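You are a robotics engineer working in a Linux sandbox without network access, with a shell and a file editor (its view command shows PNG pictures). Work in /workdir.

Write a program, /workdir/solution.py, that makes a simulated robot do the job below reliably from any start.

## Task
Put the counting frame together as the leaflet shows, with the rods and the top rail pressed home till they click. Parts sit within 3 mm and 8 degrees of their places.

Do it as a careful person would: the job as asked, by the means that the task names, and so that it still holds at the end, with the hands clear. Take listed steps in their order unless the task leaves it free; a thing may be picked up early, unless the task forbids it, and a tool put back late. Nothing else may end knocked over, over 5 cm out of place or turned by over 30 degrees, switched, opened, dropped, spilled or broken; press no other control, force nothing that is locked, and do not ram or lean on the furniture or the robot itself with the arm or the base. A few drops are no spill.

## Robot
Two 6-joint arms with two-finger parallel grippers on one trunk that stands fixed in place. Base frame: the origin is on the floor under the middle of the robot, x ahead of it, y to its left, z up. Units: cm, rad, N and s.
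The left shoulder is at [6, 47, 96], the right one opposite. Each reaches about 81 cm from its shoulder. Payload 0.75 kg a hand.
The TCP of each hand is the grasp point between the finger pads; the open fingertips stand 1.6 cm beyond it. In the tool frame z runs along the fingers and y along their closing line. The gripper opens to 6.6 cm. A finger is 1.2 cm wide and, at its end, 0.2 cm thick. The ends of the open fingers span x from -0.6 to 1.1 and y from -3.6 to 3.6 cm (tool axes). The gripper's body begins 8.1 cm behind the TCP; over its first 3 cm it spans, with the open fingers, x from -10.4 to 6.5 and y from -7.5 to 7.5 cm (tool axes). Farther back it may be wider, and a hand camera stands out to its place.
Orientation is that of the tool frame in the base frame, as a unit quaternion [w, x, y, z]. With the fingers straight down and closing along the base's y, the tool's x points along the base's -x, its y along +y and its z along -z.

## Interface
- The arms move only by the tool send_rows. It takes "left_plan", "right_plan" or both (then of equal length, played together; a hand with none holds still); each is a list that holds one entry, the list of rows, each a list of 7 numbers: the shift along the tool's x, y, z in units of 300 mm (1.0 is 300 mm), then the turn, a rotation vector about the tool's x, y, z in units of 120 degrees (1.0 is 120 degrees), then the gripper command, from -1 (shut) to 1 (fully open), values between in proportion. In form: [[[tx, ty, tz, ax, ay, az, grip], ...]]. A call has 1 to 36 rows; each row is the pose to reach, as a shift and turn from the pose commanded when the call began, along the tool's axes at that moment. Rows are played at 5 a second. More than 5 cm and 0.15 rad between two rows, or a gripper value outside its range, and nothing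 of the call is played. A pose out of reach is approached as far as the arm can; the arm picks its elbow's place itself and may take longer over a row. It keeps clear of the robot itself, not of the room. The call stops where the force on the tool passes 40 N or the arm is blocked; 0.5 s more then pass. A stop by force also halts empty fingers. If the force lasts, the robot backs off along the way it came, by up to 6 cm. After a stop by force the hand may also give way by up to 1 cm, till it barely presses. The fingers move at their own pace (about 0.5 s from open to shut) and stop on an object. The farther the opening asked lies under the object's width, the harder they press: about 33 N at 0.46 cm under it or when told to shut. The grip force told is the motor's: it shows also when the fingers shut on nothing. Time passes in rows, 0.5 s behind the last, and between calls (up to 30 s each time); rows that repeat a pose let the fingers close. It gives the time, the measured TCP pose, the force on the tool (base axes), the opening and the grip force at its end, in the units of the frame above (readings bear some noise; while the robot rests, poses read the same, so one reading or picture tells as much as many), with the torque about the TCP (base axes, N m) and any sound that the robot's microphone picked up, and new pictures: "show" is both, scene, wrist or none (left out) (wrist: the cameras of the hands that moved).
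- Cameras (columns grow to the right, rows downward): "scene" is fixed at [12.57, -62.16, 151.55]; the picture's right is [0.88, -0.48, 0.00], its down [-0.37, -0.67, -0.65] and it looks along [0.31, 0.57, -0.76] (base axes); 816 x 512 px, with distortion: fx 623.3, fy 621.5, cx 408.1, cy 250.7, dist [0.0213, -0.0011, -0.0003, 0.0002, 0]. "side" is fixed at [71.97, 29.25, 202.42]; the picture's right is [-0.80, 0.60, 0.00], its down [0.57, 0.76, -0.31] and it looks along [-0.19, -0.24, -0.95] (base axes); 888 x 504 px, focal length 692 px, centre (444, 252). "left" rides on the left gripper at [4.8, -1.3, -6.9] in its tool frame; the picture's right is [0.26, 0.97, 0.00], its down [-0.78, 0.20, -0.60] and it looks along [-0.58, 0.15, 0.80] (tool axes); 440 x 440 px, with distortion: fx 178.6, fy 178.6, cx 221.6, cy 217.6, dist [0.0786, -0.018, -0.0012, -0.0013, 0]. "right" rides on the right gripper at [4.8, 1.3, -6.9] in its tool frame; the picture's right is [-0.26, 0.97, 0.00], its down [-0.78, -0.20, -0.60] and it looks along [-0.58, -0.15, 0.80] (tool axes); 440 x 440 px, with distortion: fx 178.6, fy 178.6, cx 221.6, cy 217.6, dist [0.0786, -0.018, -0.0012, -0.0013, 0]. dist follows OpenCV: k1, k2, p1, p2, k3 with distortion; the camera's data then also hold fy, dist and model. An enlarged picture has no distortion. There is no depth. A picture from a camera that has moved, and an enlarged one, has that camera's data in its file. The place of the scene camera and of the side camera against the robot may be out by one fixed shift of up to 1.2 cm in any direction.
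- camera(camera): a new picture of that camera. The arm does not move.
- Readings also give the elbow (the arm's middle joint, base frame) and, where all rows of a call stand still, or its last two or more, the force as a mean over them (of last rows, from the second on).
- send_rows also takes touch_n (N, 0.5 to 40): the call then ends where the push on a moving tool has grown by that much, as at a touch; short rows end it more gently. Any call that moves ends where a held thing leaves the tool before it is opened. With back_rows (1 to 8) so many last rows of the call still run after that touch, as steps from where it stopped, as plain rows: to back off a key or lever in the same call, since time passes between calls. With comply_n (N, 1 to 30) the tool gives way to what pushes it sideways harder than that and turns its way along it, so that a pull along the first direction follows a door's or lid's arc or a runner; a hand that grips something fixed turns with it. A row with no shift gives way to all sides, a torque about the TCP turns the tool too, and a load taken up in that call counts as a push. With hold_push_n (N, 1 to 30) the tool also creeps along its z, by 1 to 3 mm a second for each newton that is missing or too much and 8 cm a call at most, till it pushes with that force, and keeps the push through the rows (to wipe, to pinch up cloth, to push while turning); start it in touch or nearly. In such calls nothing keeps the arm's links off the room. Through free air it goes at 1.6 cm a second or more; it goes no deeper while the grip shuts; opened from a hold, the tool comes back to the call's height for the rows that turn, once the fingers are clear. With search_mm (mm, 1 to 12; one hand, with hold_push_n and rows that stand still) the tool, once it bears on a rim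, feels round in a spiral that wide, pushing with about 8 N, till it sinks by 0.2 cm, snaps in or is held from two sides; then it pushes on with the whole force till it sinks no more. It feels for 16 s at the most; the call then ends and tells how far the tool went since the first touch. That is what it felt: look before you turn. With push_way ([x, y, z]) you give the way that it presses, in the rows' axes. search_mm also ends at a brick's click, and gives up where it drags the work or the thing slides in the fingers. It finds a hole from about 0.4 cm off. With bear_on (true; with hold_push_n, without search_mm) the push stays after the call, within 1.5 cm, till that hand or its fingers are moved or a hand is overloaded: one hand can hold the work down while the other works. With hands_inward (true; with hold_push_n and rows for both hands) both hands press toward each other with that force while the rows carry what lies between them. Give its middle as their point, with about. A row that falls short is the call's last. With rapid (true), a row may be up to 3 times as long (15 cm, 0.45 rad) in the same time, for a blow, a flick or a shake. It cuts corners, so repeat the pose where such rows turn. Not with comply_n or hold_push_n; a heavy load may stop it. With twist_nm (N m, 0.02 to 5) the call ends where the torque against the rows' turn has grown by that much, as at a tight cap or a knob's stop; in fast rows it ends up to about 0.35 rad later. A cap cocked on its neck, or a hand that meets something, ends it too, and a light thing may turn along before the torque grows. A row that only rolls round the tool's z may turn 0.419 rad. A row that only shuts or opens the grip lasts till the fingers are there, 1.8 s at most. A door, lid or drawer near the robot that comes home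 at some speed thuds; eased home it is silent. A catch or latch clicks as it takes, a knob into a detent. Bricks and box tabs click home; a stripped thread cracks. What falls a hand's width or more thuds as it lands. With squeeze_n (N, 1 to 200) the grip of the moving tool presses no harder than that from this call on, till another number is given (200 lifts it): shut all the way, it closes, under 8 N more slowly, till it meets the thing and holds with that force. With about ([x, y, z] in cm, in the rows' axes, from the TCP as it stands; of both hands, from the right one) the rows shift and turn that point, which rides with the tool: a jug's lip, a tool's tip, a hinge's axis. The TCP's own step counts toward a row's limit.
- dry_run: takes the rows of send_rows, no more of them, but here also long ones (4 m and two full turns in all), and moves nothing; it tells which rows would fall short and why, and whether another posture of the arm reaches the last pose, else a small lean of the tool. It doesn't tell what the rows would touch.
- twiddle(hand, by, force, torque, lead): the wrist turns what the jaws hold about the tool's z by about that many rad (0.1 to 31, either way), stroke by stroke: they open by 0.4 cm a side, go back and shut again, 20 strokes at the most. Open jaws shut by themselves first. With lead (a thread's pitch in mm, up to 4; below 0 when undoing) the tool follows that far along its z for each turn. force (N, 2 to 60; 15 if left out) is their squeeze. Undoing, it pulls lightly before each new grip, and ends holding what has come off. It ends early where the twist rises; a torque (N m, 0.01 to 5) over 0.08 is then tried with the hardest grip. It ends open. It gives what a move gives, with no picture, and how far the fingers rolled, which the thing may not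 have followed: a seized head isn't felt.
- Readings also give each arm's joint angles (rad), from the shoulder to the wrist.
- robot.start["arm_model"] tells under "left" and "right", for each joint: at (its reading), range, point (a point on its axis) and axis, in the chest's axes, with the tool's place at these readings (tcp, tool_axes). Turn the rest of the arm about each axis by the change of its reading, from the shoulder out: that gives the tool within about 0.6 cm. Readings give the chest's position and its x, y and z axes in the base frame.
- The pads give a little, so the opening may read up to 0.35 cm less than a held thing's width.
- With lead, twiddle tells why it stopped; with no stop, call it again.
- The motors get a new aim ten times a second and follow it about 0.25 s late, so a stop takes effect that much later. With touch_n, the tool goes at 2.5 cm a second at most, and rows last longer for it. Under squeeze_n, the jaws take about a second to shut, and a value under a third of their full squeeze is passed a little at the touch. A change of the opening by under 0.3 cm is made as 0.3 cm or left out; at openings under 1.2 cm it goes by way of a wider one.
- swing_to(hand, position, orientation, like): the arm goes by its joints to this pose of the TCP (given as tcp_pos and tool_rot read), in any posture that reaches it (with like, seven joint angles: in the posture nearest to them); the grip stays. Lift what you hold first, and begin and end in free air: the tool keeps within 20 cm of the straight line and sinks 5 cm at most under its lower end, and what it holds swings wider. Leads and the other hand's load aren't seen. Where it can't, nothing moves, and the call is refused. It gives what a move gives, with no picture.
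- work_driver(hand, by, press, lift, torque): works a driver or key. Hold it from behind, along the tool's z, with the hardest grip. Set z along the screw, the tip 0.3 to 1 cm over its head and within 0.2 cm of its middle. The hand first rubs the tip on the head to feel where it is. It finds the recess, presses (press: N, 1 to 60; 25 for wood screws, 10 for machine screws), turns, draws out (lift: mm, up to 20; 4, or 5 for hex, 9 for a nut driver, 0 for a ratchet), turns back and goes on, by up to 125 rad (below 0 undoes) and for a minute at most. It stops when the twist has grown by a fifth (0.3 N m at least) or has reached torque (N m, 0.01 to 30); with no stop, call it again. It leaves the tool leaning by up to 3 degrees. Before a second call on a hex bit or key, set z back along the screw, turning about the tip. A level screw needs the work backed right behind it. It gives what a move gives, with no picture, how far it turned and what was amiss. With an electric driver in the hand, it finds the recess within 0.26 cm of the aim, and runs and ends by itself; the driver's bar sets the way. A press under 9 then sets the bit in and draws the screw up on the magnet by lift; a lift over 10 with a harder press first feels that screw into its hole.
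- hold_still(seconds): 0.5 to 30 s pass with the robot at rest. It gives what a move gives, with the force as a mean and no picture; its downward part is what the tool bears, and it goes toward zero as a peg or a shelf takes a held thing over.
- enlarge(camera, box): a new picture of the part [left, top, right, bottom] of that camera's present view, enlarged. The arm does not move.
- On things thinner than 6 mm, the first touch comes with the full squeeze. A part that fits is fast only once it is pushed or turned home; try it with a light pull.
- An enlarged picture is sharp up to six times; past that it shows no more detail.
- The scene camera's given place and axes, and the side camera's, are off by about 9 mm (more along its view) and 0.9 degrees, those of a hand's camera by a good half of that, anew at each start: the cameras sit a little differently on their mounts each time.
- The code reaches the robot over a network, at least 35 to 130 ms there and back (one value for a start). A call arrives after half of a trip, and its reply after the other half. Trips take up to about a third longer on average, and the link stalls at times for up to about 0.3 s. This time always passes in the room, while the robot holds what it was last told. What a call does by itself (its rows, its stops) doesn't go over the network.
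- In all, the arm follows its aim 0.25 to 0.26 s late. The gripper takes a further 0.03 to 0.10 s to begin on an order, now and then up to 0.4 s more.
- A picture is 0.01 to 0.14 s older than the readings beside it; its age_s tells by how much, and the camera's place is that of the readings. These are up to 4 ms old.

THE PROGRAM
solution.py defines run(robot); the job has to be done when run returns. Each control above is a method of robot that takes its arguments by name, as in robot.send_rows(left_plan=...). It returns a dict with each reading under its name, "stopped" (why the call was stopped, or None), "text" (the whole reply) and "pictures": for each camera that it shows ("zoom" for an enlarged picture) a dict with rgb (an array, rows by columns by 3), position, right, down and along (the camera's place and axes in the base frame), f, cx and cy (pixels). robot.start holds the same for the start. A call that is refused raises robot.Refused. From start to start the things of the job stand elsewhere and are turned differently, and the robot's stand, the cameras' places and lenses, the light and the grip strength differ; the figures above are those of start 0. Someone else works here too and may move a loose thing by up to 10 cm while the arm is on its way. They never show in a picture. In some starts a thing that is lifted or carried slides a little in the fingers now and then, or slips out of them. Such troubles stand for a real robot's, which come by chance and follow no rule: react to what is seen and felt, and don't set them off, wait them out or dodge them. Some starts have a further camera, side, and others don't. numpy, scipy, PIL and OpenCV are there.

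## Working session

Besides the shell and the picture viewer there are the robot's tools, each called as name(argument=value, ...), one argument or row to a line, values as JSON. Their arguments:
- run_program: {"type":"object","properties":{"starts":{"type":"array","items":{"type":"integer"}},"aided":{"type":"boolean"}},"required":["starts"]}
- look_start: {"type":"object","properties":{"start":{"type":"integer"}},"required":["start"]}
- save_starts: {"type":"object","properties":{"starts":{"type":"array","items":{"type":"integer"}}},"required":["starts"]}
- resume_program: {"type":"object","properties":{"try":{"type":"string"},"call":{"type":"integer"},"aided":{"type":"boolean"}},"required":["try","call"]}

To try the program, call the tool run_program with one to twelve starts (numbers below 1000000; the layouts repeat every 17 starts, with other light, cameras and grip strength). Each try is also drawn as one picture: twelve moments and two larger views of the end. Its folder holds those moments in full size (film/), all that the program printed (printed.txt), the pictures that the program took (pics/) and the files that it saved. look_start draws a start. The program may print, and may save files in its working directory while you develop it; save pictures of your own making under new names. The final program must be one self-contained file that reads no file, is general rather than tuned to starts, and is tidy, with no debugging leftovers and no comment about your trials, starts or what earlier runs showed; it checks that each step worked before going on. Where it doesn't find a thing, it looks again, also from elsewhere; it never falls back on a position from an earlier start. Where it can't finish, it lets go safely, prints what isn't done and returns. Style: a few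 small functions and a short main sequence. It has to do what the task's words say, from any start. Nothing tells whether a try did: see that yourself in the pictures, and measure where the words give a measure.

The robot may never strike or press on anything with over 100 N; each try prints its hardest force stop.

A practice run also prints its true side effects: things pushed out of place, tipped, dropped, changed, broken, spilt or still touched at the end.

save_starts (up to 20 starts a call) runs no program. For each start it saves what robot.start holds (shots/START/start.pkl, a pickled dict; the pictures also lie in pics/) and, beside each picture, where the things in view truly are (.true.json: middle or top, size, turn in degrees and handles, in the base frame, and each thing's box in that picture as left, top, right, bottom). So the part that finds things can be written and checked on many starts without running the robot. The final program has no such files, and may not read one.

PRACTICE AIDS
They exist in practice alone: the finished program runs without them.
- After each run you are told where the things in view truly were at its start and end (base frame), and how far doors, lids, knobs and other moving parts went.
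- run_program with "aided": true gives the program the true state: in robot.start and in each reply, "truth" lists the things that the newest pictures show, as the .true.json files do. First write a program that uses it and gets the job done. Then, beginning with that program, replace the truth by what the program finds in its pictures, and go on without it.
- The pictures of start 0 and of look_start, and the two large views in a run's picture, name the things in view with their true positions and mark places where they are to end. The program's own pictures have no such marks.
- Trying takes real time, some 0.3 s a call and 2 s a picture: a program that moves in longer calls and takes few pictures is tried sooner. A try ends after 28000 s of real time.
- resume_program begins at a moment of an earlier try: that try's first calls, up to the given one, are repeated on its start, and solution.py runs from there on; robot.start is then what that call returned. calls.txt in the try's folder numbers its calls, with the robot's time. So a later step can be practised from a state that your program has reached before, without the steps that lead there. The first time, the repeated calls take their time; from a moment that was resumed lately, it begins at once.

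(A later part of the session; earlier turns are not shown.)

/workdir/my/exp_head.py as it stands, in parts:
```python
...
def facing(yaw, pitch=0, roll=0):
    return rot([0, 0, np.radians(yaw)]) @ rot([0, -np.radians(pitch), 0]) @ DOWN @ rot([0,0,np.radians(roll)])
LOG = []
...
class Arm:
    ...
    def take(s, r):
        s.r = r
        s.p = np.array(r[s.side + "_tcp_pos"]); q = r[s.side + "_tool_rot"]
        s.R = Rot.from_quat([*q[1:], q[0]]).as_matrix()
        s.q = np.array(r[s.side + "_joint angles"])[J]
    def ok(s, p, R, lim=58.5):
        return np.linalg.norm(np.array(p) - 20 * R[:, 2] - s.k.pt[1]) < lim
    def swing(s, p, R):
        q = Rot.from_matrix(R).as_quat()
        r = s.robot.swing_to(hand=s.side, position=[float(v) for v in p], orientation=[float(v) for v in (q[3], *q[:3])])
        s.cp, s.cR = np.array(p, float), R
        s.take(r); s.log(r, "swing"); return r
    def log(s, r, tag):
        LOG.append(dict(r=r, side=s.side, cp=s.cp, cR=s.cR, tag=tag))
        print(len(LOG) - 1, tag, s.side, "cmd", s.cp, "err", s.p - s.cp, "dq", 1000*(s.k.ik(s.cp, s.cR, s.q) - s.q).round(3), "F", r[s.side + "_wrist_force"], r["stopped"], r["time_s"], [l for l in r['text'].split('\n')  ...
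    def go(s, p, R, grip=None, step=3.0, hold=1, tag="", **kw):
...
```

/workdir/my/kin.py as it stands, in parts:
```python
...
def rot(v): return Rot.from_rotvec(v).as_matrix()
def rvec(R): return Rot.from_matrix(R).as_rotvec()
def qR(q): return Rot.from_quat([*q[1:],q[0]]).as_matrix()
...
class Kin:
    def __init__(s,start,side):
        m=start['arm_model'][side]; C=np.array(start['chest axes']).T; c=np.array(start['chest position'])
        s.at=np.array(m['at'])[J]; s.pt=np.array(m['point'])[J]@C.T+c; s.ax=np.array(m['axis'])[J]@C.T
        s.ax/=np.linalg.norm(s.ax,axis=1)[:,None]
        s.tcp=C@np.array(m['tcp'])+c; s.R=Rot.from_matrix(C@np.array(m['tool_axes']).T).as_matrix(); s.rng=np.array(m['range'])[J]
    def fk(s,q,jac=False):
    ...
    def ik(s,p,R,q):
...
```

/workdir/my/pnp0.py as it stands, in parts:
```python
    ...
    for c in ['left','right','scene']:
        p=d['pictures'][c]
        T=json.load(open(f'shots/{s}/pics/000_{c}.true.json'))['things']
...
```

View /workdir/my/m.png

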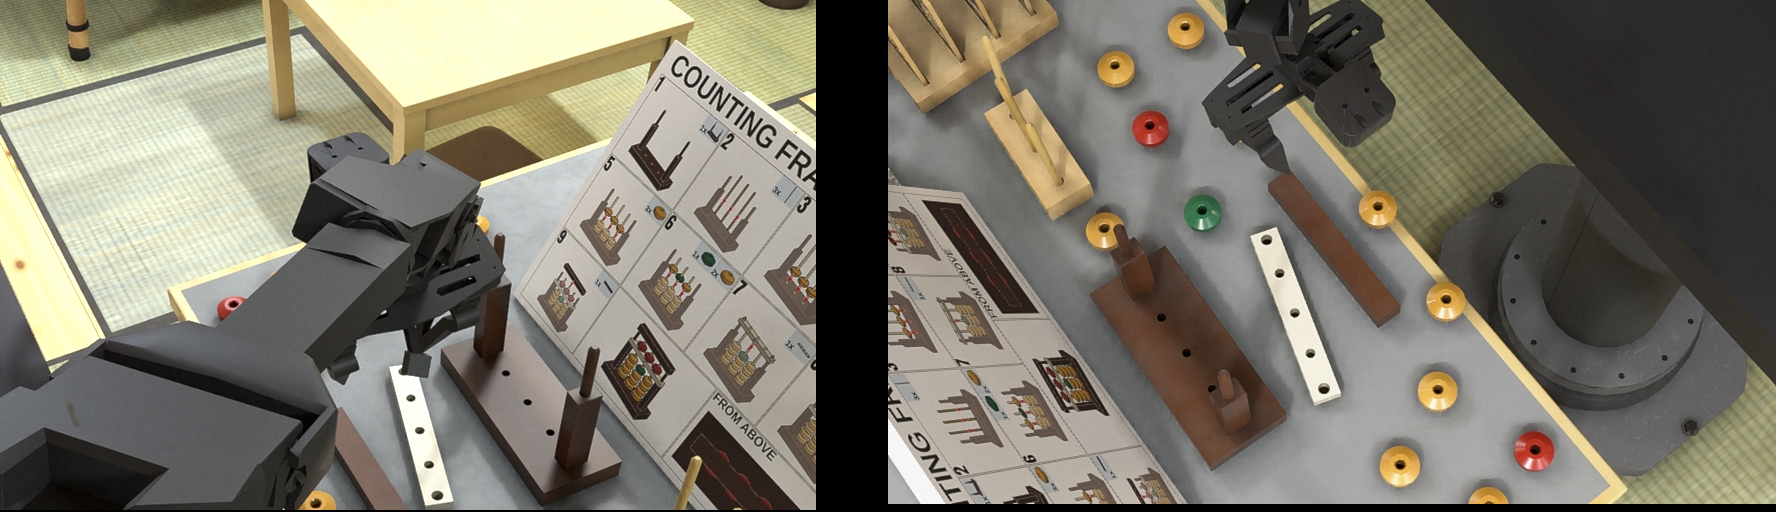

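```bash
cd /workdir/my; cat > ba.py <<'E'
from kin import *
import cv2, sys
from scipy.optimize import least_squares
from scipy.sparse import lil_matrix
run=sys.argv[1]
D=pickle.load(open(f'../runs/{run}/log.pkl','rb'))
V=[(i,l) for i,l in enumerate(D['log']) if 'side' in l and l['side'] in l['r'].get('pictures',{})]
sift=cv2.SIFT_create(3000,contrastThreshold=0.02)
F=[]
for i,l in V:
    p=l['r']['pictures'][l['side']]
    g=cv2.resize(cv2.cvtColor(p['rgb'],cv2.COLOR_RGB2GRAY),None,fx=2,fy=2,interpolation=cv2.INTER_CUBIC)
    m=cv2.erode((cv2.GaussianBlur(g,(0,0),3)>55).astype(np.uint8),np.ones((9,9)))
    kp,de=sift.detectAndCompute(g,m)
    uv=(np.array([k.pt for k in kp])-0.25+0.5)/2   # pixel-edge coords
    K=np.array([[p['f'],0,p['cx']],[0,p['fy'],p['cy']],[0,0,1]])
    xy=cv2.undistortPointsIter(uv[:,None],K,p['dist'],None,None,(3,30,1e-9))[:,0]
    F.append(dict(xy=xy,de=de,R=np.c_[p['right'],p['down'],p['along']],t=p['position']))
N=len(F); bf=cv2.BFMatcher()
par={}
def find(a):
    while par.setdefault(a,a)!=a: a=par[a]
    return a
for a in range(N):
    d=[np.linalg.norm(rvec(F[a]['R'].T@F[b]['R']))*20+np.linalg.norm(F[a]['t']-F[b]['t']) for b in range(N)]
    o=np.argsort(d)
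    for b in list(o[1:6])+list(o[8:32:4]):
        m=[x for x,y in bf.knnMatch(F[a]['de'],F[b]['de'],k=2) if x.distance<0.7*y.distance]
        if len(m)<20: continue
        A=F[a]['xy'][[x.queryIdx for x in m]];B=F[b]['xy'][[x.trainIdx for x in m]]
        E,inl=cv2.findEssentialMat(A,B,np.eye(3),cv2.RANSAC,0.999,0.6/178)
        if inl is None: continue
        for x,k in zip(m,inl[:,0]):
            if k: par[find((a,x.queryIdx))]=find((b,x.trainIdx))
T={}
for k in list(par): T.setdefault(find(k),[]).append(k)
T=[t for t in T.values() if len(t)>=4 and len({a for a,_ in t})==len(t)]
def tri(t):
    A=np.zeros((3,3));b=np.zeros(3)
    for a,i in t:
        d=F[a]['R']@np.r_[F[a]['xy'][i],1];d/=np.linalg.norm(d);M=np.eye(3)-np.outer(d,d);A+=M;b+=M@F[a]['t']
    return np.linalg.solve(A+1e-9*np.eye(3),b),np.linalg.eigvalsh(A)[0]/len(t)
X=[tri(t) for t in T]
keep=[k for k,(x,e) in enumerate(X) if e>0.003 and 20<x[0]<110 and abs(x[1])<80 and 60<x[2]<125]
T=[T[k] for k in keep];X=np.array([X[k][0] for k in keep])
print(N,len(T),sum(map(len,T)))
ci=np.array([a for t in T for a,_ in t]);pi=np.array([k for k,t in enumerate(T) for _ in t]);ob=np.array([F[a]['xy'][i] for t in T for a,i in t])
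R=np.array([f['R'] for f in F]);C=np.array([f['t'] for f in F]);R0=R.copy();C0=C.copy()
import scipy.sparse as sp, scipy.sparse.linalg as spl
for it in range(40):
    d=X[pi]-C[ci];Y=np.einsum('nji,nj->ni',R[ci],d);z=Y[:,2:]
    r=(Y[:,:2]/z-ob)*178.6
    Jp=np.zeros((len(r),2,3));Jp[:,0,0]=Jp[:,1,1]=1/z[:,0];Jp[:,:,2]=-Y[:,:2]/z**2;Jp=178.6*Jp@R[ci].transpose(0,2,1)
    Jr=np.cross(Jp,d[:,None,:])
    s=max(0.3,8*0.7**it);w=1/np.sqrt(1+(r**2).sum(1)/s**2)
    vals=np.concatenate([-Jp,Jr,Jp],2)*w[:,None,None]
    cols=np.concatenate([ci[:,None]*6+np.arange(6),6*N+pi[:,None]*3+np.arange(3)],1)
    Jm=sp.csr_matrix((vals.ravel(),(np.repeat(np.arange(2*len(r)),9),np.repeat(cols,2,0).ravel())),shape=(2*len(r),6*N+3*len(X)))
    pw=np.r_[np.tile([.1]*3+[1]*3,N),np.full(3*len(X),1e-3)]
    pr=np.r_[np.c_[C-C0,Rot.from_matrix(R@R0.transpose(0,2,1)).as_rotvec()].ravel(),np.zeros(3*len(X))]
    dx=-spl.spsolve((Jm.T@Jm+sp.diags(pw)).tocsc(),Jm.T@(r*w[:,None]).ravel()+pw*pr)
    dc=dx[:6*N].reshape(-1,6);C+=dc[:,:3];R=Rot.from_rotvec(dc[:,3:]).as_matrix()@R;X+=dx[6*N:].reshape(-1,3)
print('median resid',np.median(np.abs(r)),np.bincount(ci).min())
pickle.dump(dict(idx=[i for i,_ in V],R=R,C=C,X=X,n=np.bincount(ci,minlength=N)),open(f'ba_{run}.pkl','wb'))
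for k in range(N): print(V[k][0],V[k][1]['tag'],np.bincount(ci,minlength=N)[k],(C[k]-C0[k]).round(2),np.degrees(rvec(R[k]@R0[k].T)).round(2))
E
time python3 ba.py 004_start0 | head -40
```

```text
59 1277 14101
median resid 0.1092108911755284 17
2 j0 222 [ 0.   -0.02  0.03] [-0.33 -0.37  0.57]
5 j0 346 [-0.01  0.08  0.02] [-0.38 -0.29  0.55]
10 j0 315 [0.04 0.01 0.04] [-0.35 -0.29  0.53]
12 j1 302 [0.02 0.03 0.  ] [-0.38 -0.28  0.5 ]
15 j1 358 [0.03 0.05 0.06] [-0.35 -0.26  0.57]
20 j1 351 [0.   0.05 0.02] [-0.37 -0.32  0.56]
22 j2 280 [-0.04  0.08 -0.07] [-0.46 -0.33  0.4 ]
25 j2 371 [0.02 0.09 0.04] [-0.37 -0.32  0.56]
30 j2 341 [ 0.02  0.02 -0.01] [-0.32 -0.31  0.56]
32 j3 310 [0.04 0.04 0.14] [-0.37 -0.29  0.59]
35 j3 359 [-0.01  0.03 -0.01] [-0.35 -0.31  0.55]
40 j3 341 [0.04 0.07 0.09] [-0.36 -0.28  0.54]
42 j4 321 [0.09 0.07 0.12] [-0.34 -0.23  0.52]
45 j4 324 [-0.02  0.06  0.01] [-0.4  -0.33  0.54]
50 j4 384 [0.06 0.1  0.09] [-0.33 -0.27  0.51]
52 j5 360 [0.08 0.1  0.08] [-0.3  -0.34  0.58]
55 j5 341 [0.01 0.   0.02] [-0.34 -0.28  0.55]
60 j5 365 [0.04 0.07 0.02] [-0.33 -0.32  0.57]
62 rand 225 [0.28 0.37 0.1 ] [-0.3  -0.36  0.74]
63 rand 153 [-0.17  0.02 -0.04] [-0.55 -0.22  0.58]
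64 rand 129 [ 0.19  0.39 -0.05] [-0.42 -0.33  0.63]
65 rand 176 [0.1  0.11 0.09] [-0.19 -0.54  0.24]
66 rand 202 [-0.02 -0.06 -0.07] [-0.47 -0.11  0.83]
67 rand 266 [-0.18 -0.05  0.05] [-0.63 -0.12  0.62]
68 rand 80 [-0.12 -0.27  0.03] [-0.67 -0.16  0.43]
69 rand 319 [0.04 0.1  0.08] [-0.34 -0.15  0.76]
70 rand 240 [ 0.16  0.32 -0.03] [-0.36 -0.3   0.64]
71 rand 229 [ 0.17  0.31 -0.  ] [-0.41 -0.41  0.45]
72 rand 295 [0.14 0.16 0.08] [-0.26 -0.4   0.49]
73 rand 278 [0.01 0.03 0.04] [-0.48 -0.09  0.72]
74 rand 295 [-0.06  0.23  0.  ] [-0.51 -0.25  0.39]
75 rand 107 [-0.17 -0.25  0.09] [-0.77 -0.15  0.34]
76 rand 190 [-0.2  -0.09  0.07] [-0.69 -0.14  0.36]
77 rand 182 [-0.23 -0.19 -0.04] [-0.8   0.13  0.71]
78 rand 179 [-0.06 -0.25  0.09] [-0.65 -0.01  0.57]
79 rand 246 [0.25 0.2  0.06] [-0.19 -0.48  0.64]
80 rand 117 [ 0.19  0.31 -0.15] [-0.38 -0.6   0.79]
81 rand 307 [-0.03 -0.03  0.03] [-0.44 -0.25  0.42]
real	1m30.028s
user	1m59.327s
sys	0m2.722s
```

```bash
cd /workdir/my; cat > fitk.py <<'E'
from kin import *
import sys
from scipy.optimize import least_squares
run=sys.argv[1]
D=pickle.load(open(f'../runs/{run}/log.pkl','rb'));B=pickle.load(open(f'ba_{run}.pkl','rb'))
for side in ['right','left']:
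    k=Kin(D['start'],side)
    S=[]
    for n,i in enumerate(B['idx']):
        l=D['log'][i]
        if l['side']!=side or B['n'][n]<60: continue
        p=l['r']['pictures'][side];Rc=Rot.from_matrix(np.c_[p['right'],p['down'],p['along']]).as_matrix()
        S.append(dict(q=np.array(l['r'][side+'_joint angles'])[J],tp=np.array(l['r'][side+'_tcp_pos']),tR=qR(l['r'][side+'_tool_rot']),cR=Rc,cp=p['position'],R=B['R'][n],C=B['C'][n],i=i))
    if not S: continue
    X=Rot.from_matrix([s['tR'].T@s['cR'] for s in S]).mean().as_matrix(); x=np.mean([s['tR'].T@(s['cp']-s['tp']) for s in S],0)
    print('mount',x,np.std([s['tR'].T@(s['cp']-s['tp']) for s in S],0),X)
    for s in S:
        s['q2']=k.ik(s['tp'],s['cR']@X.T,s['q'])
        p,R,Jm,P=k.fk(s['q2'],True)
        # gravity levers
        m=[(P[1]+P[2])/2,(P[2]+P[4])/2,P[4]+0.45*(p-P[4])];w=[.8,.8,.9]
        s['g']=np.array([sum(wi*np.cross(mi-P[j],[0,0,-1])@Jm[3:,j] for mi,wi,o in zip(m,w,[1,2,5]) if o>=j)/100*9.81 for j in range(6)])
    print('q diff',np.std([s['q2']-s['q'] for s in S],0)*1000)
    def res(v,mode):
        out=[]
        for s in S:
            q=s['q2']+v[:6]*mode[0]+v[19:25]*s['g']*mode[1]
            p,R=k.fk(q);C=p+R@(x+v[6:9]);Rc=R@rot(v[9:12])@X
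            W=rot(v[12:15]);o=np.array([45,-10,85])
            out+=[(W@(s['C']-o)*(1+v[18])+o+v[15:18]-C),rvec(W@s['R']@Rc.T)*57.3]
        return np.array(out).reshape(-1,6)
    for mode in [(0,0),(1,0),(1,1)]:
        r=least_squares(lambda v:np.r_[res(v,mode).ravel(),v*np.r_[[1]*6,[.03]*3,[1]*3,[1]*3,[.03]*3,.1,[1]*6]],np.zeros(25),loss='soft_l1',f_scale=.1)
        v=r.x;print(side,mode,'rms',res(v,mode).std(0),'\n dq',np.degrees(v[:6]),'mount',v[6:9],np.degrees(v[9:12]),'world',np.degrees(v[12:15]),v[15:19],'sag deg/Nm',np.degrees(v[19:]))
E
python3 fitk.py 004_start0
```

```text
mount [ 4.817  1.145 -6.943] [0.05  0.025 0.025] [[-0.256 -0.776 -0.576]
 [ 0.967 -0.206 -0.152]
 [-0.    -0.596  0.803]]
q diff [0.625 0.773 0.921 0.7   0.746 0.75 ]
right (0, 0) rms [0.048 0.049 0.135 0.085 0.128 0.138] 
 dq [0. 0. 0. 0. 0. 0.] mount [ 0.115  0.638 -0.258] [-0.419  0.125 -0.106] world [ 0.648  0.545 -0.358] [-0.528  0.611  0.084  0.008] sag deg/Nm [0. 0. 0. 0. 0. 0.]
right (1, 0) rms [0.03  0.034 0.038 0.043 0.075 0.058] 
 dq [-0.118 -0.216  0.074 -0.998  0.119  0.103] mount [ 0.137  0.603 -0.151] [-0.31   0.12  -0.036] world [-0.11  -0.13  -0.474] [-0.152  0.045  0.069  0.007] sag deg/Nm [0. 0. 0. 0. 0. 0.]
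right (1, 1) rms [0.031 0.033 0.039 0.039 0.073 0.057] 
 dq [-0.073 -0.356  0.015 -0.996  0.091  0.105] mount [ 0.143  0.603 -0.139] [-0.311  0.127 -0.034] world [-0.108 -0.127 -0.433] [-0.201  0.06   0.077  0.006] sag deg/Nm [-0.     0.012  0.026 -0.03   0.194  0.016]
```

```bash
cd /workdir; cat my/exp_head.py - > solution.py <<'E'
def run(robot):
    R, L = Arm(robot, "right"), Arm(robot, "left")
    T = robot.start["truth"]
    st = np.array([t["centre"] for t in T if "stand" in t["name"]][0])
    B = np.array([t["centre"] for t in T if "bead" in t["name"]])
    rng = np.random.default_rng(0)
    for A, O, sg in [(L, R, -1), (R, L, 1)]:
        O.swing([25, 38 * sg, 107], facing(0))
        A.swing([36, -14 * sg, 98], facing(30 * sg, 15))
        n = 0
        while n < 18:
            p = np.array([rng.uniform(30, st[0] - 5), sg * rng.uniform(-25, 8), rng.uniform(93, 100)])
            Rm = facing(sg * rng.uniform(-20, 80), rng.uniform(-5, 35))
            if A.ok(p, Rm):
                A.go(p, Rm, show="wrist", tag="rand"); n += 1
    G = np.array([[x, y] for x in np.arange(st[0] - 18, st[0] - 9, 1.) for y in np.arange(st[1] - 28, st[1] - 13, 1.)])
    g = G[np.argmax(np.min(np.linalg.norm(G[:, None] - B[None, :, :2], axis=2), 1))]
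    Rm = facing(30, 10)
    R.go([*g, 95], Rm)
    R.go([*g, 79], Rm, grip=0.6, show="wrist", tag="pre")
    R.go([*g, 72], Rm, step=0.5, touch_n=3, show="wrist", tag="touch3")
    print(R.r["text"])
    def still(n=3, **kw):
        r = robot.send_rows(right_plan=[[[0, 0, 0, 0, 0, 0, R.grip]] * n], **kw); R.take(r); R.log(r, "still" + str(kw))
    still(show="wrist")
    for k in range(4):
        r = robot.send_rows(right_plan=[[[0, 0, 0.5 / 30, 0, 0, 0, R.grip]] * 3], show="wrist"); R.take(r); R.log(r, "push")
    r = robot.send_rows(right_plan=[[[0, 0, -4 / 30, 0, 0, 0, R.grip]] * 3], show="wrist"); R.take(r); R.log(r, "up")
    still(10, hold_push_n=10, show="wrist"); print(R.r["text"])
    still(10, hold_push_n=25, bear_on=True, show="wrist"); print(R.r["text"])
    r = robot.send_rows(right_plan=[[[0, 0, -4 / 30, 0, 0, 0, R.grip]] * 3], show="wrist"); R.take(r); R.log(r, "up")
    pickle.dump(dict(start=robot.start, log=LOG), open("log.pkl", "wb"))
E
```

```text
(no output)
```

run_program(
  starts=[1,6],
  aided=true,
)

```text
start 1: the program ran to its end; ended at 103 s after 52 calls; force stops 2, the hardest at 40 N; side effects: none; picture: runs/005_start1/film.png
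truly, at the start (base frame, cm): counting frame stand middle [49.4, -5.9, 81.6], turned -86.0 degrees; yellow counting bead middle [37.1, 25.4, 73.9], turned 15.0 degrees; yellow counting bead middle [33.0, -25.3, 73.9], turned 111.0 degrees; yellow counting bead middle [64.3, 19.4, 73.9], turned 50.0 degrees; yellow counting bead middle [29.6, 10.2, 73.9], turned -60.0 degrees; red counting bead middle [39.7, 16.7, 73.9], turned -24.0 degrees; yellow counting bead middle [32.6, -18.4, 73.9], turned -11.0 degrees; yellow counting bead middle [29.5, 19.8, 73.9], turned 155.0 degrees; yellow counting bead middle [38.6, 10.2, 73.9], turned -6.0 degrees; green counting bead middle [37.3, -31.6, 73.9], turned 174.0 degrees; red counting bead middle [29.3, -32.2, 73.9], turned 132.0 degrees; yellow counting bead middle [50.4, 27.1, 73.9], turned -31.0 degrees; yellow counting bead middle [57.6, 19.4, 73.9], turned -169.0 degrees; yellow counting bead middle [50.1, -36.8, 73.9], turned 9.0 degrees; yellow counting bead middle [43.4, -20.7, 73.9], turned 15.0 degrees; red counting bead middle [51.1, 11.6, 73.9], turned 0.0 degrees
truly, at the end (base frame, cm): counting frame stand middle [49.4, -5.9, 81.6], turned -86.0 degrees; yellow counting bead middle [37.1, 25.4, 73.9], turned 15.0 degrees; yellow counting bead middle [33.0, -25.3, 73.9], turned 111.0 degrees; yellow counting bead middle [64.3, 19.4, 73.9], turned 50.0 degrees; yellow counting bead middle [29.6, 10.2, 73.9], turned -60.0 degrees; red counting bead middle [39.7, 16.7, 73.9], turned -24.0 degrees; yellow counting bead middle [32.6, -18.4, 73.9], turned -11.0 degrees; yellow counting bead middle [29.5, 19.8, 73.9], turned 155.0 degrees; yellow counting bead middle [38.6, 10.2, 73.9], turned -6.0 degrees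; green counting bead middle [37.3, -31.6, 73.9], turned 174.0 degrees; red counting bead middle [29.3, -32.2, 73.9], turned 132.0 degrees; yellow counting bead middle [50.4, 27.1, 73.9], turned -31.0 degrees; yellow counting bead middle [57.6, 19.4, 73.9], turned -169.0 degrees; yellow counting bead middle [50.1, -36.8, 73.9], turned 9.0 degrees; yellow counting bead middle [43.4, -20.7, 73.9], turned 15.0 degrees; red counting bead middle [51.1, 11.6, 73.9], turned 0.0 degrees
e: [-0.06, -0.13, 0.02]
left_grip_width: 6.6
left_grip_force: 0.0
left_joint angles: [0.443, -0.48, 0.0, 2.009, 0.0, 1.63, 0.44]
left_elbow: [-1.72, 50.69, 125.41]
right_tcp_pos: [39.29, -25.99, 74.96]
right_tool_rot: [0.083, -0.269, 0.959, 0.024]
right_wrist_force: [-13.6, -8.1, 16.7]
right_mean force: [-3.65, -2.08, 4.29]
right_wrist_torque: [-0.08, 0.74, 0.19]
right_grip_width: 5.28
right_grip_force: 0.2
right_joint angles: [0.564, 0.49, 0.0, 2.066, -0.005, 0.414, 0.021]
right_elbow: [22.4, -36.61, 119.66]
right joints allow a turn about the tool's z of: [2.967, -3.142]
chest position: [-0.03, 0.01, 96.01]
chest axes: [[1.0, 0.0, 0.0003], [0.0, 1.0, 0.0], [-0.0003, 0.0, 1.0]]
stops so far: 1, the hardest at 40 N
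50 still{'hold_push_n': 25, 'bear_on': True, 'show': 'wrist'} right cmd [ 39.4 -25.9  72. ] err [-0.08 -0.05  2.98] dq [  3.  90. -13. -25. -78.  63.] F [-0.3, 0.0, 4.5] stopped in row 4 (right hand): the force on the tool passed its limit at 40 N (the readings are from after the stop); the commanded pose is now the measured one 102.2 ['stops so far: 2, the hardest at 40 N', 'stopped in row 4 (right hand): the force on the tool passed its limit at 40 N (the readings are from after the stop); the commanded pose is now the measured one']
time_s: 102.2
left_tcp_pos: [25.02, 37.98, 106.64]
left_tool_rot: [-0.008, 0.002, 1.0, 0.004]
left_wrist_force: [-0.9, 0.8, -1.2]
left_mean force: [-1.09, 0.49, -0.94]
left_wrist_torque: [-0.1, -0.09, 0.0]
left_grip_width: 6.6
left_grip_force: 0.1
left_joint angles: [0.443, -0.48, 0.0, 2.009, 0.0, 1.63, 0.44]
left_elbow: [-1.72, 50.69, 125.41]
right_tcp_pos: [39.32, -25.95, 74.98]
right_tool_rot: [0.082, -0.275, 0.958, 0.024]
right_wrist_force: [-0.3, 0.0, 4.5]
right_mean force: [-17.11, -11.29, 24.67]
right_wrist_torque: [0.14, 0.11, 0.2]
right_grip_width: 5.28
right_grip_force: 0.0
right_joint angles: [0.564, 0.49, 0.0, 2.065, 0.002, 0.415, 0.0]
right_elbow: [22.4, -36.7, 119.7]
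right joints allow a turn about the tool's z of: [2.967, -2.967]
chest position: [-0.02, 0.01, 96.01]
chest axes: [[1.0, 0.0, 0.0002], [0.0, 1.0, 0.0], [-0.0002, 0.0, 1.0]]
stops so far: 2, the hardest at 40 N
stopped in row 4 (right hand): the force on the tool passed its limit at 40 N (the readings are from after the stop); the commanded pose is now the measured one
51 up right cmd [ 39.4 -25.9  72. ] err [-0.69 -0.41  6.29] dq [   5.  193.  -32.  -26. -173.   63.] F [8.5, 5.2, -7.0] None 103.3 ['stops so far: 2, the hardest at 40 N']

start 6: the program ran to its end; ended at 99 s after 52 calls; force stops 2, the hardest at 40 N; side effects: none; picture: runs/005_start6/film.png
truly, at the start (base frame, cm): counting frame stand middle [54.4, -0.1, 81.6], turned -83.0 degrees; yellow counting bead middle [41.7, 27.9, 73.9], turned 74.0 degrees; yellow counting bead middle [49.2, -21.1, 73.9], turned 65.0 degrees; yellow counting bead middle [51.8, 30.5, 73.9], turned 116.0 degrees; yellow counting bead middle [39.9, 19.6, 73.9], turned -134.0 degrees; red counting bead middle [69.9, 24.2, 73.9], turned -17.0 degrees; yellow counting bead middle [49.9, -30.4, 73.9], turned -98.0 degrees; yellow counting bead middle [33.1, 30.4, 73.9], turned 140.0 degrees; yellow counting bead middle [37.7, 12.8, 73.9], turned -40.0 degrees; green counting bead middle [31.7, -23.7, 73.9], turned 119.0 degrees; red counting bead middle [41.8, -31.0, 73.9], turned -137.0 degrees; yellow counting bead middle [58.4, 29.5, 73.9], turned 101.0 degrees; yellow counting bead middle [32.1, 22.2, 73.9], turned -120.0 degrees; yellow counting bead middle [40.5, -18.5, 73.9], turned 160.0 degrees; yellow counting bead middle [34.6, -17.0, 73.9], turned 100.0 degrees; red counting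 bead middle [52.2, 15.4, 73.9], turned 77.0 degrees
truly, at the end (base frame, cm): counting frame stand middle [54.4, -0.1, 81.6], turned -83.0 degrees; yellow counting bead middle [41.7, 27.9, 73.9], turned 74.0 degrees; yellow counting bead middle [49.2, -21.1, 73.9], turned 65.0 degrees; yellow counting bead middle [51.8, 30.5, 73.9], turned 116.0 degrees; yellow counting bead middle [39.9, 19.6, 73.9], turned -134.0 degrees; red counting bead middle [69.9, 24.2, 73.9], turned -17.0 degrees; yellow counting bead middle [49.9, -30.4, 73.9], turned -98.0 degrees; yellow counting bead middle [33.1, 30.4, 73.9], turned 140.0 degrees; yellow counting bead middle [37.7, 12.8, 73.9], turned -40.0 degrees; green counting bead middle [31.7, -23.7, 73.9], turned 119.0 degrees; red counting bead middle [41.8, -31.0, 73.9], turned -137.0 degrees; yellow counting bead middle [58.4, 29.5, 73.9], turned 101.0 degrees; yellow counting bead middle [32.1, 22.2, 73.9], turned -120.0 degrees; yellow counting bead middle [40.5, -18.5, 73.9], turned 160.0 degrees; yellow counting bead middle [34.6, -17.0, 73.9], turned 100.0 degrees; red counting bead middle [52.2, 15.4, 73.9], turned 77.0 degrees
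t_torque: [-0.1, -0.11, -0.02]
left_grip_width: 6.59
left_grip_force: 0.1
left_joint angles: [0.442, -0.482, 0.0, 2.009, 0.0, 1.628, 0.443]
left_elbow: [-1.8, 50.69, 125.41]
right_tcp_pos: [38.19, -25.38, 75.09]
right_tool_rot: [0.083, -0.265, 0.96, 0.02]
right_wrist_force: [-7.5, -5.9, 5.6]
right_mean force: [-2.36, -2.14, 2.63]
right_wrist_torque: [-0.16, 0.24, -0.04]
right_grip_width: 5.3
right_grip_force: 0.0
right_joint angles: [0.6, 0.476, 0.0, 2.089, -0.04, 0.407, 0.098]
right_elbow: [21.73, -36.21, 119.9]
right joints allow a turn about the tool's z of: [2.967, -3.142]
chest position: [-0.01, 0.02, 95.99]
chest axes: [[1.0, 0.0, 0.0], [0.0, 1.0, 0.0], [0.0, 0.0, 1.0]]
stops so far: 1, the hardest at 40 N
50 still{'hold_push_n': 25, 'bear_on': True, 'show': 'wrist'} right cmd [ 38.4 -25.1  72. ] err [-0.12 -0.2   2.98] dq [  2.  91. -15. -11. -77.  43.] F [0.3, 0.2, 3.6] stopped in row 4 (right hand): the force on the tool passed its limit at 40 N (the readings are from after the stop); the commanded pose is now the measured one 97.4 ['stops so far: 2, the hardest at 40 N', 'stopped in row 4 (right hand): the force on the tool passed its limit at 40 N (the readings are from after the stop); the commanded pose is now the measured one']
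time_s: 97.4
left_tcp_pos: [25.07, 37.99, 106.68]
left_tool_rot: [-0.006, -0.002, 1.0, 0.003]
left_wrist_force: [-0.9, 0.5, -1.5]
left_mean force: [-1.59, 0.71, -1.96]
left_wrist_torque: [-0.13, -0.11, 0.0]
left_grip_width: 6.59
left_grip_force: 0.1
left_joint angles: [0.442, -0.482, 0.0, 2.009, 0.0, 1.63, 0.443]
left_elbow: [-1.8, 50.69, 125.41]
right_tcp_pos: [38.28, -25.3, 74.98]
right_tool_rot: [0.083, -0.272, 0.959, 0.021]
right_wrist_force: [0.3, 0.2, 3.6]
right_mean force: [-12.98, -8.79, 16.61]
right_wrist_torque: [0.16, 0.07, 0.17]
right_grip_width: 5.26
right_grip_force: 0.0
right_joint angles: [0.599, 0.482, 0.0, 2.084, -0.031, 0.405, 0.072]
right_elbow: [21.9, -36.2, 119.79]
right joints allow a turn about the tool's z of: [2.967, -3.142]
chest position: [-0.02, 0.02, 95.99]
chest axes: [[1.0, 0.0, 0.0001], [0.0, 1.0, 0.0], [-0.0001, 0.0, 1.0]]
stops so far: 2, the hardest at 40 N
stopped in row 4 (right hand): the force on the tool passed its limit at 40 N (the readings are from after the stop); the commanded pose is now the measured one
51 up right cmd [ 38.4 -25.1  72. ] err [-0.81 -0.58  6.28] dq [   1.  196.  -39.  -14. -169.   42.] F [9.0, 5.6, -8.5] None 98.6 ['stops so far: 2, the hardest at 40 N']
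```

```bash
cd /workdir; ls runs; grep -v '^left\|^right\|^chest\|^time\|rand' runs/005_start1/printed.txt | tr -s ' ' | cut -c1-420
```

```text
002_start0
003_start0
004_start0
005_start1
005_start6
0 swing right cmd [ 25. -38. 107.] err [ 0.28 0.25 -0.3 ] dq [ -6. -21. 3. -2. 3. -8.] F [6.7, 5.8, 4.5] None 1.6 []
1 swing left cmd [36. 14. 98.] err [ 0.02 0.1 -0.07] dq [ 2. -2. 4. -2. -8. -6.] F [3.0, -1.7, 5.9] None 3.0 []
20 swing left cmd [ 25. 38. 107.] err [ 0.33 -0.31 -0.33] dq [ 1. -22. 5. -9. 5. 13.] F [9.0, -4.7, 4.4] None 42.8 []
21 swing right cmd [ 36. -14. 98.] err [-0.26 -0.53 -0.63] dq [ 5. -3. -14. -6. -11. 2.] F [-7.2, -9.1, -1.9] None 44.3 []
40 right cmd [ 39.4 -25.9 95. ] err [ 0.1 0.12 -1.22] dq [ -2. -34. 5. 1. 3. -6.] F [10.8, 8.1, -2.3] None 87.0 []
41 pre right cmd [ 39.4 -25.9 79. ] err [-0.1 -0.06 -0.07] dq [-0. -1. -0. 1. -2. -1.] F [2.4, 1.1, 5.3] None 88.9 []
42 touch3 right cmd [ 39.4 -25.9 72. ] err [-0.06 -0.05 3.01] dq [ 2. 90. -9. -9. -82. 12.] F [-1.3, -1.5, 3.4] stopped in row 11 (right hand): the force on the tool changed by as much as was asked; the commanded pose now lies on the row's line, as far along as the tool got 91.6 ["stopped in row 11 (right hand): the force on the tool changed by as much as was asked; the commanded pose now lies on the row's line, as f
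stopped in row 11 (right hand): the force on the tool changed by as much as was asked; the commanded pose now lies on the row's line, as far along as the tool got
43 still{'show': 'wrist'} right cmd [ 39.4 -25.9 72. ] err [-0.06 -0.06 3.01] dq [ 2. 90. -9. -9. -82. 12.] F [-0.1, -0.9, 1.6] None 92.7 []
44 push right cmd [ 39.4 -25.9 72. ] err [-0.05 -0.06 3. ] dq [ 2. 88. -9. -11. -82. 14.] F [-9.1, -5.9, 9.9] None 93.9 []
45 push right cmd [ 39.4 -25.9 72. ] err [-0.01 -0.04 2.97] dq [ 2. 88. -9. -11. -80. 23.] F [-13.5, -9.1, 24.9] None 95.0 []
46 push right cmd [ 39.4 -25.9 72. ] err [0. 0.01 3. ] dq [ 3. 88. -7. -18. -82. 40.] F [-0.3, -1.2, 5.1] stopped in row 3 (right hand): the force on the tool passed its limit at 40 N (the readings are from after the stop); the commanded pose is now the measured one 96.1 ['stops so far: 1, the hardest at 40 N', 'stopped in row 3 (right hand): the force on the tool passed its limit at 40 N (the readings are from after
47 push right cmd [ 39.4 -25.9 72. ] err [0.01 0.01 2.99] dq [ 3. 88. -9. -18. -80. 42.] F [-4.4, -4.5, 11.7] None 97.2 ['stops so far: 1, the hardest at 40 N']
48 up right cmd [ 39.4 -25.9 72. ] err [-0.53 -0.34 5.81] dq [ 3. 175. -25. -20. -162. 40.] F [8.4, 5.7, -6.7] None 98.4 ['stops so far: 1, the hardest at 40 N']
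49 still{'hold_push_n': 10, 'show': 'wrist'} right cmd [ 39.4 -25.9 72. ] err [-0.11 -0.09 2.96] dq [ 3. 90. -14. -18. -77. 42.] F [-13.6, -8.1, 16.7] None 100.9 ['stops so far: 1, the hardest at 40 N']
stops so far: 1, the hardest at 40 N
50 still{'hold_push_n': 25, 'bear_on': True, 'show': 'wrist'} right cmd [ 39.4 -25.9 72. ] err [-0.08 -0.05 2.98] dq [ 3. 90. -13. -25. -78. 63.] F [-0.3, 0.0, 4.5] stopped in row 4 (right hand): the force on the tool passed its limit at 40 N (the readings are from after the stop); the commanded pose is now the measured one 102.2 ['stops so far: 2, the hardest at 40 N', 'stopped in row 4 (right hand): the force on th
stops so far: 2, the hardest at 40 N
stopped in row 4 (right hand): the force on the tool passed its limit at 40 N (the readings are from after the stop); the commanded pose is now the measured one
51 up right cmd [ 39.4 -25.9 72. ] err [-0.69 -0.41 6.29] dq [ 5. 193. -32. -26. -173. 63.] F [8.5, 5.2, -7.0] None 103.3 ['stops so far: 2, the hardest at 40 N']
```

```bash
cd /workdir/my; export OMP_NUM_THREADS=1 OPENBLAS_NUM_THREADS=1; (python3 ba.py 005_start1 > ba1.txt; python3 fitk.py 005_start1 > f1.txt) & (python3 ba.py 005_start6 > ba6.txt; python3 fitk.py 005_start6 > f6.txt); wait; tail -12 ba1.txt;  grep -v '^ \[' f1.txt f6.txt -h
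```

```text
39 rand 89 [ 0.64 -0.9   0.06] [-4.56 -1.59 -1.5 ]
41 pre 59 [-0.27  0.17 -0.1 ] [-4.41 -1.6   0.26]
42 touch3 56 [ 0.03  0.16 -0.24] [-4.11 -1.87  0.44]
43 still{'show': 'wrist'} 53 [ 0.04  0.19 -0.25] [-4.11 -1.89  0.41]
44 push 56 [ 0.08  0.15 -0.23] [-4.1  -1.9   0.51]
45 push 56 [-0.03  0.19 -0.18] [-4.09 -1.89  0.44]
46 push 49 [ 0.    0.2  -0.25] [-4.05 -1.89  0.41]
47 push 52 [-0.01  0.21 -0.22] [-4.07 -1.85  0.4 ]
48 up 62 [-0.19  0.19 -0.18] [-4.3  -1.64  0.37]
49 still{'hold_push_n': 10, 'show': 'wrist'} 42 [-0.06  0.2  -0.19] [-4.08 -1.83  0.37]
50 still{'hold_push_n': 25, 'bear_on': True, 'show': 'wrist'} 51 [-0.05  0.17 -0.19] [-4.09 -1.81  0.44]
51 up 57 [-0.27  0.21 -0.22] [-4.26 -1.72  0.32]
mount [ 4.699  1.345 -6.919] [0.048 0.039 0.021] [[-0.256 -0.775 -0.577]
q diff [0.553 0.736 0.999 0.727 0.843 0.722]
right (0, 0) rms [0.17  0.407 0.685 0.217 0.675 0.801] 
 dq [0. 0. 0. 0. 0. 0.] mount [-0.272  0.113  0.35 ] [ 0.565 -0.297 -0.068] world [4.238 0.54  0.464] [ 0.131  1.994 -0.579  0.027] sag deg/Nm [0. 0. 0. 0. 0. 0.]
right (1, 0) rms [0.094 0.089 0.258 0.077 0.562 0.163] 
 dq [ 3.063 -0.344 -0.332 -2.004  3.319  0.037] mount [-0.275 -0.078 -0.116] [ 0.842 -0.114  0.036] world [0.855 0.569 3.498] [-1.99   1.984  0.073  0.024] sag deg/Nm [0. 0. 0. 0. 0. 0.]
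right (1, 1) rms [0.085 0.097 0.26  0.072 0.57  0.161] 
 dq [ 2.979  0.002 -0.229 -1.99   3.284  0.017] mount [-0.276 -0.068 -0.078] [ 0.82  -0.154  0.014] world [0.794 0.671 3.456] [-1.936  1.969 -0.147  0.025] sag deg/Nm [-0.    -0.02  -0.033  0.346 -0.106  0.026]
mount [ 4.715 -1.282 -6.961] [0.012 0.034 0.022] [[ 0.256 -0.776 -0.577]
q diff [0.378 0.879 0.99  0.688 0.612 0.672]
left (0, 0) rms [0.063 0.071 0.239 0.102 0.276 0.374] 
 dq [0. 0. 0. 0. 0. 0.] mount [ 0.573  0.368 -0.122] [0.334 0.131 4.916] world [-0.971  1.045  1.433] [ 0.469 -0.212 -0.238  0.027] sag deg/Nm [0. 0. 0. 0. 0. 0.]
left (1, 0) rms [0.034 0.027 0.055 0.03  0.081 0.046] 
 dq [ 0.802 -0.118 -0.286 -1.443  1.395 -2.446] mount [ 0.477  0.218 -0.213] [0.321 0.079 2.339] world [0.611 0.584 0.608] [-0.083  0.224 -0.412  0.024] sag deg/Nm [0. 0. 0. 0. 0. 0.]
left (1, 1) rms [0.035 0.027 0.053 0.027 0.077 0.047] 
 dq [ 0.784  0.158 -0.908 -1.416  1.411 -2.471] mount [ 0.469  0.216 -0.207] [0.351 0.059 2.364] world [0.615 0.646 0.575] [-0.092  0.205 -0.489  0.024] sag deg/Nm [-0.    -0.024  0.155  0.148 -0.311 -0.001]
mount [ 4.693  1.356 -6.915] [0.057 0.045 0.029] [[-0.255 -0.775 -0.578]
q diff [0.546 0.803 1.575 0.829 0.777 0.929]
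right (0, 0) rms [0.135 0.179 0.498 0.282 0.466 0.492] 
 dq [0. 0. 0. 0. 0. 0.] mount [ 0.035  0.683 -0.669] [-0.224 -0.492  3.434] world [ 2.504  1.987 -1.951] [-1.185  0.654  0.451 -0.016] sag deg/Nm [0. 0. 0. 0. 0. 0.]
right (1, 0) rms [0.037 0.027 0.038 0.058 0.064 0.061] 
 dq [ 0.847  0.072 -0.108 -3.279  0.97   1.875] mount [ 0.162  0.289 -0.272] [ 0.291 -0.421  1.807] world [-0.645 -0.038 -0.813] [-0.61  -0.483  0.193 -0.019] sag deg/Nm [0. 0. 0. 0. 0. 0.]
right (1, 1) rms [0.039 0.029 0.042 0.04  0.051 0.06 ] 
 dq [ 0.817  0.224  0.01  -3.248  0.894  1.875] mount [ 0.16   0.291 -0.193] [ 0.26  -0.517  1.807] world [-0.652  0.047 -0.837] [-0.613 -0.494 -0.024 -0.018] sag deg/Nm [ 0.    -0.007 -0.009  0.591  0.279 -0.006]
mount [ 4.718 -1.281 -6.963] [0.015 0.033 0.023] [[ 0.257 -0.776 -0.577]
q diff [0.563 0.876 1.414 0.86  1.242 0.728]
left (0, 0) rms [0.299 0.117 0.407 0.286 0.708 0.437] 
 dq [0. 0. 0. 0. 0. 0.] mount [-0.186  0.269  0.434] [-0.001  0.319  3.211] world [-0.986  2.355  0.164] [-0.496  0.592  0.317 -0.024] sag deg/Nm [0. 0. 0. 0. 0. 0.]
left (1, 0) rms [0.277 0.073 0.337 0.049 0.685 0.123] 
 dq [-1.751  0.235 -0.501 -1.693 -1.398 -1.575] mount [-0.141  0.169  0.818] [-0.03   0.253  1.539] world [-1.022  0.015  1.525] [ 2.457  1.565  0.218 -0.018] sag deg/Nm [0. 0. 0. 0. 0. 0.]
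left (1, 1) rms [0.278 0.075 0.337 0.044 0.685 0.124] 
 dq [-1.738  0.208 -0.406 -1.69  -1.419 -1.578] mount [-0.144  0.168  0.85 ] [-0.02   0.207  1.543] world [-0.985  0.07   1.504] [ 2.414  1.571  0.093 -0.018] sag deg/Nm [ 0.     0.008 -0.002  0.26   0.068  0.002]
```

```bash
cd /workdir/my; cat >> fitk.py <<'E'
    if len(sys.argv)>2:
        for s,e in zip(S,res(v,mode)): print(s['i'],s['q'].round(2),e.round(2),s['g'].round(2)[1:5])
E
python3 fitk.py 005_start1 v | grep -A30 'right (1, 1)' | head -30;  python3 fitk.py 005_start6 v | grep -A30 'left (1, 1)'
```

```text
right (1, 1) rms [0.085 0.097 0.26  0.072 0.57  0.161] 
 dq [ 2.979  0.002 -0.229 -1.99   3.284  0.017] mount [-0.276 -0.068 -0.078] [ 0.82  -0.154  0.014] world [0.794 0.671 3.456] [-1.936  1.969 -0.147  0.025] sag deg/Nm [-0.    -0.02  -0.033  0.346 -0.106  0.026]
22 [ 0.74  0.2   1.58  0.05  1.29 -0.53] [ 0.01  0.03  0.   -0.04 -0.02 -0.01] [ 6.24  3.79 -0.04  0.05]
23 [ 1.02  0.35  1.38 -0.41  1.32  1.38] [ 0.03  0.09  0.1  -0.07  0.05 -0.1 ] [7.15 3.85 0.3  0.05]
25 [ 0.9   0.31  1.39 -0.03  1.37  0.28] [ 0.01 -0.03  0.02  0.03  0.02  0.01] [6.91 3.85 0.02 0.06]
26 [ 0.9   0.5   1.12 -0.03  1.43  0.28] [-0.   -0.01 -0.01  0.03 -0.04 -0.01] [7.94 3.89 0.02 0.07]
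28 [ 0.99  0.58  1.04 -0.17  1.47  1.08] [-0.05  0.04 -0.06 -0.03 -0.1  -0.07] [8.29 3.86 0.13 0.04]
29 [ 0.62  0.04  1.89 -0.16  0.78  0.34] [-0.   -0.08 -0.04  0.04  0.02  0.14] [5.39 3.92 0.08 0.33]
30 [ 0.96  0.2   1.76 -0.02  1.08  0.18] [ 0.03 -0.01  0.01  0.03 -0.01 -0.03] [6.03 3.61 0.02 0.07]
32 [ 0.78  0.1   1.76  0.12  1.07 -0.47] [ 0.05  0.02 -0.02  0.04  0.06  0.02] [ 5.68  3.82 -0.08  0.16]
33 [ 0.82  0.48  1.18  0.2   1.11 -0.49] [-0.12  0.   -0.01 -0.15 -0.15  0.01] [ 8.07  4.1  -0.14  0.28]
34 [ 0.67  0.24  1.78  0.1   0.76 -0.22] [-0.   -0.   -0.01  0.01  0.06  0.02] [ 6.37  3.73 -0.05  0.28]
35 [ 0.97  0.13  1.73 -0.12  1.03  0.38] [-0.01 -0.04 -0.05  0.02  0.01 -0.02] [5.88 3.86 0.08 0.19]
36 [ 1.21  0.35  1.54 -0.62  1.22  1.61] [ 0.02  0.08 -0.01 -0.07 -0.13 -0.  ] [ 6.97  3.69  0.41 -0.03]
37 [ 0.48  0.    1.88  0.28  1.08 -0.98] [ 0.02  0.02  0.02 -0.   -0.01 -0.01] [ 5.04  3.8  -0.18  0.13]
38 [ 0.9   0.05  1.84 -0.28  1.08  1.01] [ 0.08 -0.27  0.53  0.14  0.68  0.39] [5.29 3.77 0.18 0.12]
39 [ 1.09  0.81  0.82 -0.25  1.18  0.63] [ 0.02 -0.13  0.06  0.02  0.12  0.08] [9.4  4.08 0.18 0.25]
48 [ 0.56  0.4   2.08 -0.    0.5   0.02] [-0.3   0.17 -0.88 -0.15 -2.2  -0.46] [6.03 2.47 0.   0.13]
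mount [ 4.715 -1.282 -6.961] [0.012 0.034 0.022] [[ 0.256 -0.776 -0.577]
 [ 0.967  0.205  0.153]
 [-0.001 -0.597  0.802]]
q diff [0.378 0.879 0.99  0.688 0.612 0.672]
left (0, 0) rms [0.063 0.071 0.239 0.102 0.276 0.374] 
 dq [0. 0. 0. 0. 0. 0.] mount [ 0.573  0.368 -0.122] [0.334 0.131 4.916] world [-0.971  1.045  1.433] [ 0.469 -0.212 -0.238  0.027] sag deg/Nm [0. 0. 0. 0. 0. 0.]
left (1, 0) rms [0.034 0.027 0.055 0.03  0.081 0.046] 
 dq [ 0.802 -0.118 -0.286 -1.443  1.395 -2.446] mount [ 0.477  0.218 -0.213] [0.321 0.079 2.339] world [0.611 0.584 0.608] [-0.083  0.224 -0.412  0.024] sag deg/Nm [0. 0. 0. 0. 0. 0.]
left (1, 1) rms [0.035 0.027 0.053 0.027 0.077 0.047] 
 dq [ 0.784  0.158 -0.908 -1.416  1.411 -2.471] mount [ 0.469  0.216 -0.207] [0.351 0.059 2.364] world [0.615 0.646 0.575] [-0.092  0.205 -0.489  0.024] sag deg/Nm [-0.    -0.024  0.155  0.148 -0.311 -0.001]
2 [ 0.94  0.29  1.72 -0.52  1.06  1.5 ] [ 0.04  0.03  0.1  -0.02  0.18 -0.05] [6.51 3.57 0.31 0.02]
3 [ 0.91  0.38  1.44 -0.23  0.82  0.42] [-0.    0.04 -0.08  0.   -0.04 -0.01] [7.54 4.1  0.13 0.37]
left (1, 1) rms [0.278 0.075 0.337 0.044 0.685 0.124] 
 dq [-1.738  0.208 -0.406 -1.69  -1.419 -1.578] mount [-0.144  0.168  0.85 ] [-0.02   0.207  1.543] world [-0.985  0.07   1.504] [ 2.414  1.571  0.093 -0.018] sag deg/Nm [ 0.     0.008 -0.002  0.26   0.068  0.002]
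2 [ 0.88  0.35  1.63 -0.51  1.06  1.43] [-0.02 -0.12 -0.03  0.03 -0.05  0.15] [6.89 3.64 0.31 0.04]
3 [ 0.83  0.48  1.28 -0.16  0.86  0.3 ] [ 0.03  0.07  0.03  0.    0.11 -0.03] [8.12 4.16 0.1  0.39]
4 [ 0.66  0.21  1.64 -0.38  1.1   1.08] [-0.77  0.02 -0.89 -0.07 -1.95 -0.  ] [6.34 3.84 0.25 0.13]
5 [ 0.82 -0.14  2.08 -0.03  0.89  0.06] [ 0.   -0.   -0.02 -0.03 -0.   -0.05] [4.17 3.8  0.01 0.24]
6 [ 0.73  0.39  1.48  0.06  1.02 -0.2 ] [ 0.01  0.01 -0.01  0.02  0.04 -0.02] [ 7.35  3.86 -0.04  0.2 ]
7 [ 0.87  0.39  1.35  0.06  1.31 -0.42] [-0.   -0.01 -0.   -0.02 -0.06 -0.01] [ 7.32  3.85 -0.05  0.07]
8 [ 0.79  0.36  1.44 -0.1   1.22  0.57] [-0.01 -0.06 -0.01  0.01 -0.06  0.01] [7.14 3.83 0.07 0.1 ]
9 [ 0.78  0.36  1.47 -0.45  1.09  1.14] [ 0.03  0.05  0.07 -0.06  0.11 -0.02] [7.22 3.9  0.3  0.14]
10 [ 0.7   0.42  1.23 -0.12  1.42  0.96] [-0.06  0.06 -0.09 -0.03 -0.21 -0.11] [7.53 3.87 0.09 0.05]
11 [0.92 0.42 1.3  0.04 1.5  0.87] [ 0.02 -0.13  0.03  0.07  0.03  0.07] [ 7.35  3.73 -0.03 -0.06]
12 [ 0.74  0.26  1.7  -0.01  1.1   0.08] [ 0.03 -0.01  0.06  0.06  0.07 -0.01] [6.36 3.6  0.01 0.06]
13 [0.66 0.4  1.25 0.   1.52 0.36] [ 0.    0.    0.04 -0.    0.05 -0.04] [ 7.33  3.79 -0.   -0.02]
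14 [ 0.88  0.48  1.13  0.09  1.34 -0.43] [-0.04  0.1   0.    0.    0.06  0.11] [ 7.92  3.97 -0.07  0.15]
15 [ 0.76  0.55  1.12  0.06  1.31 -0.27] [ 0.   -0.01  0.01 -0.02 -0.01 -0.01] [ 8.23  3.94 -0.04  0.13]
16 [ 0.44  0.32  1.49  0.38  1.05 -0.91] [-0.01 -0.04 -0.04  0.01 -0.08  0.04] [ 7.05  3.95 -0.25  0.19]
17 [ 0.7   0.29  1.49  0.06  1.32 -0.57] [ 0.   -0.01 -0.02 -0.04 -0.02 -0.01] [ 6.73  3.77 -0.04  0.03]
18 [ 0.97  0.41  1.3  -0.41  1.33  1.32] [-0.01 -0.05 -0.03  0.   -0.03  0.13] [7.47 3.88 0.3  0.07]
19 [ 0.75  0.15  1.76 -0.43  1.09  1.24] [ 0.89  0.2   1.11  0.1   2.13 -0.45] [5.88 3.74 0.28 0.08]
```

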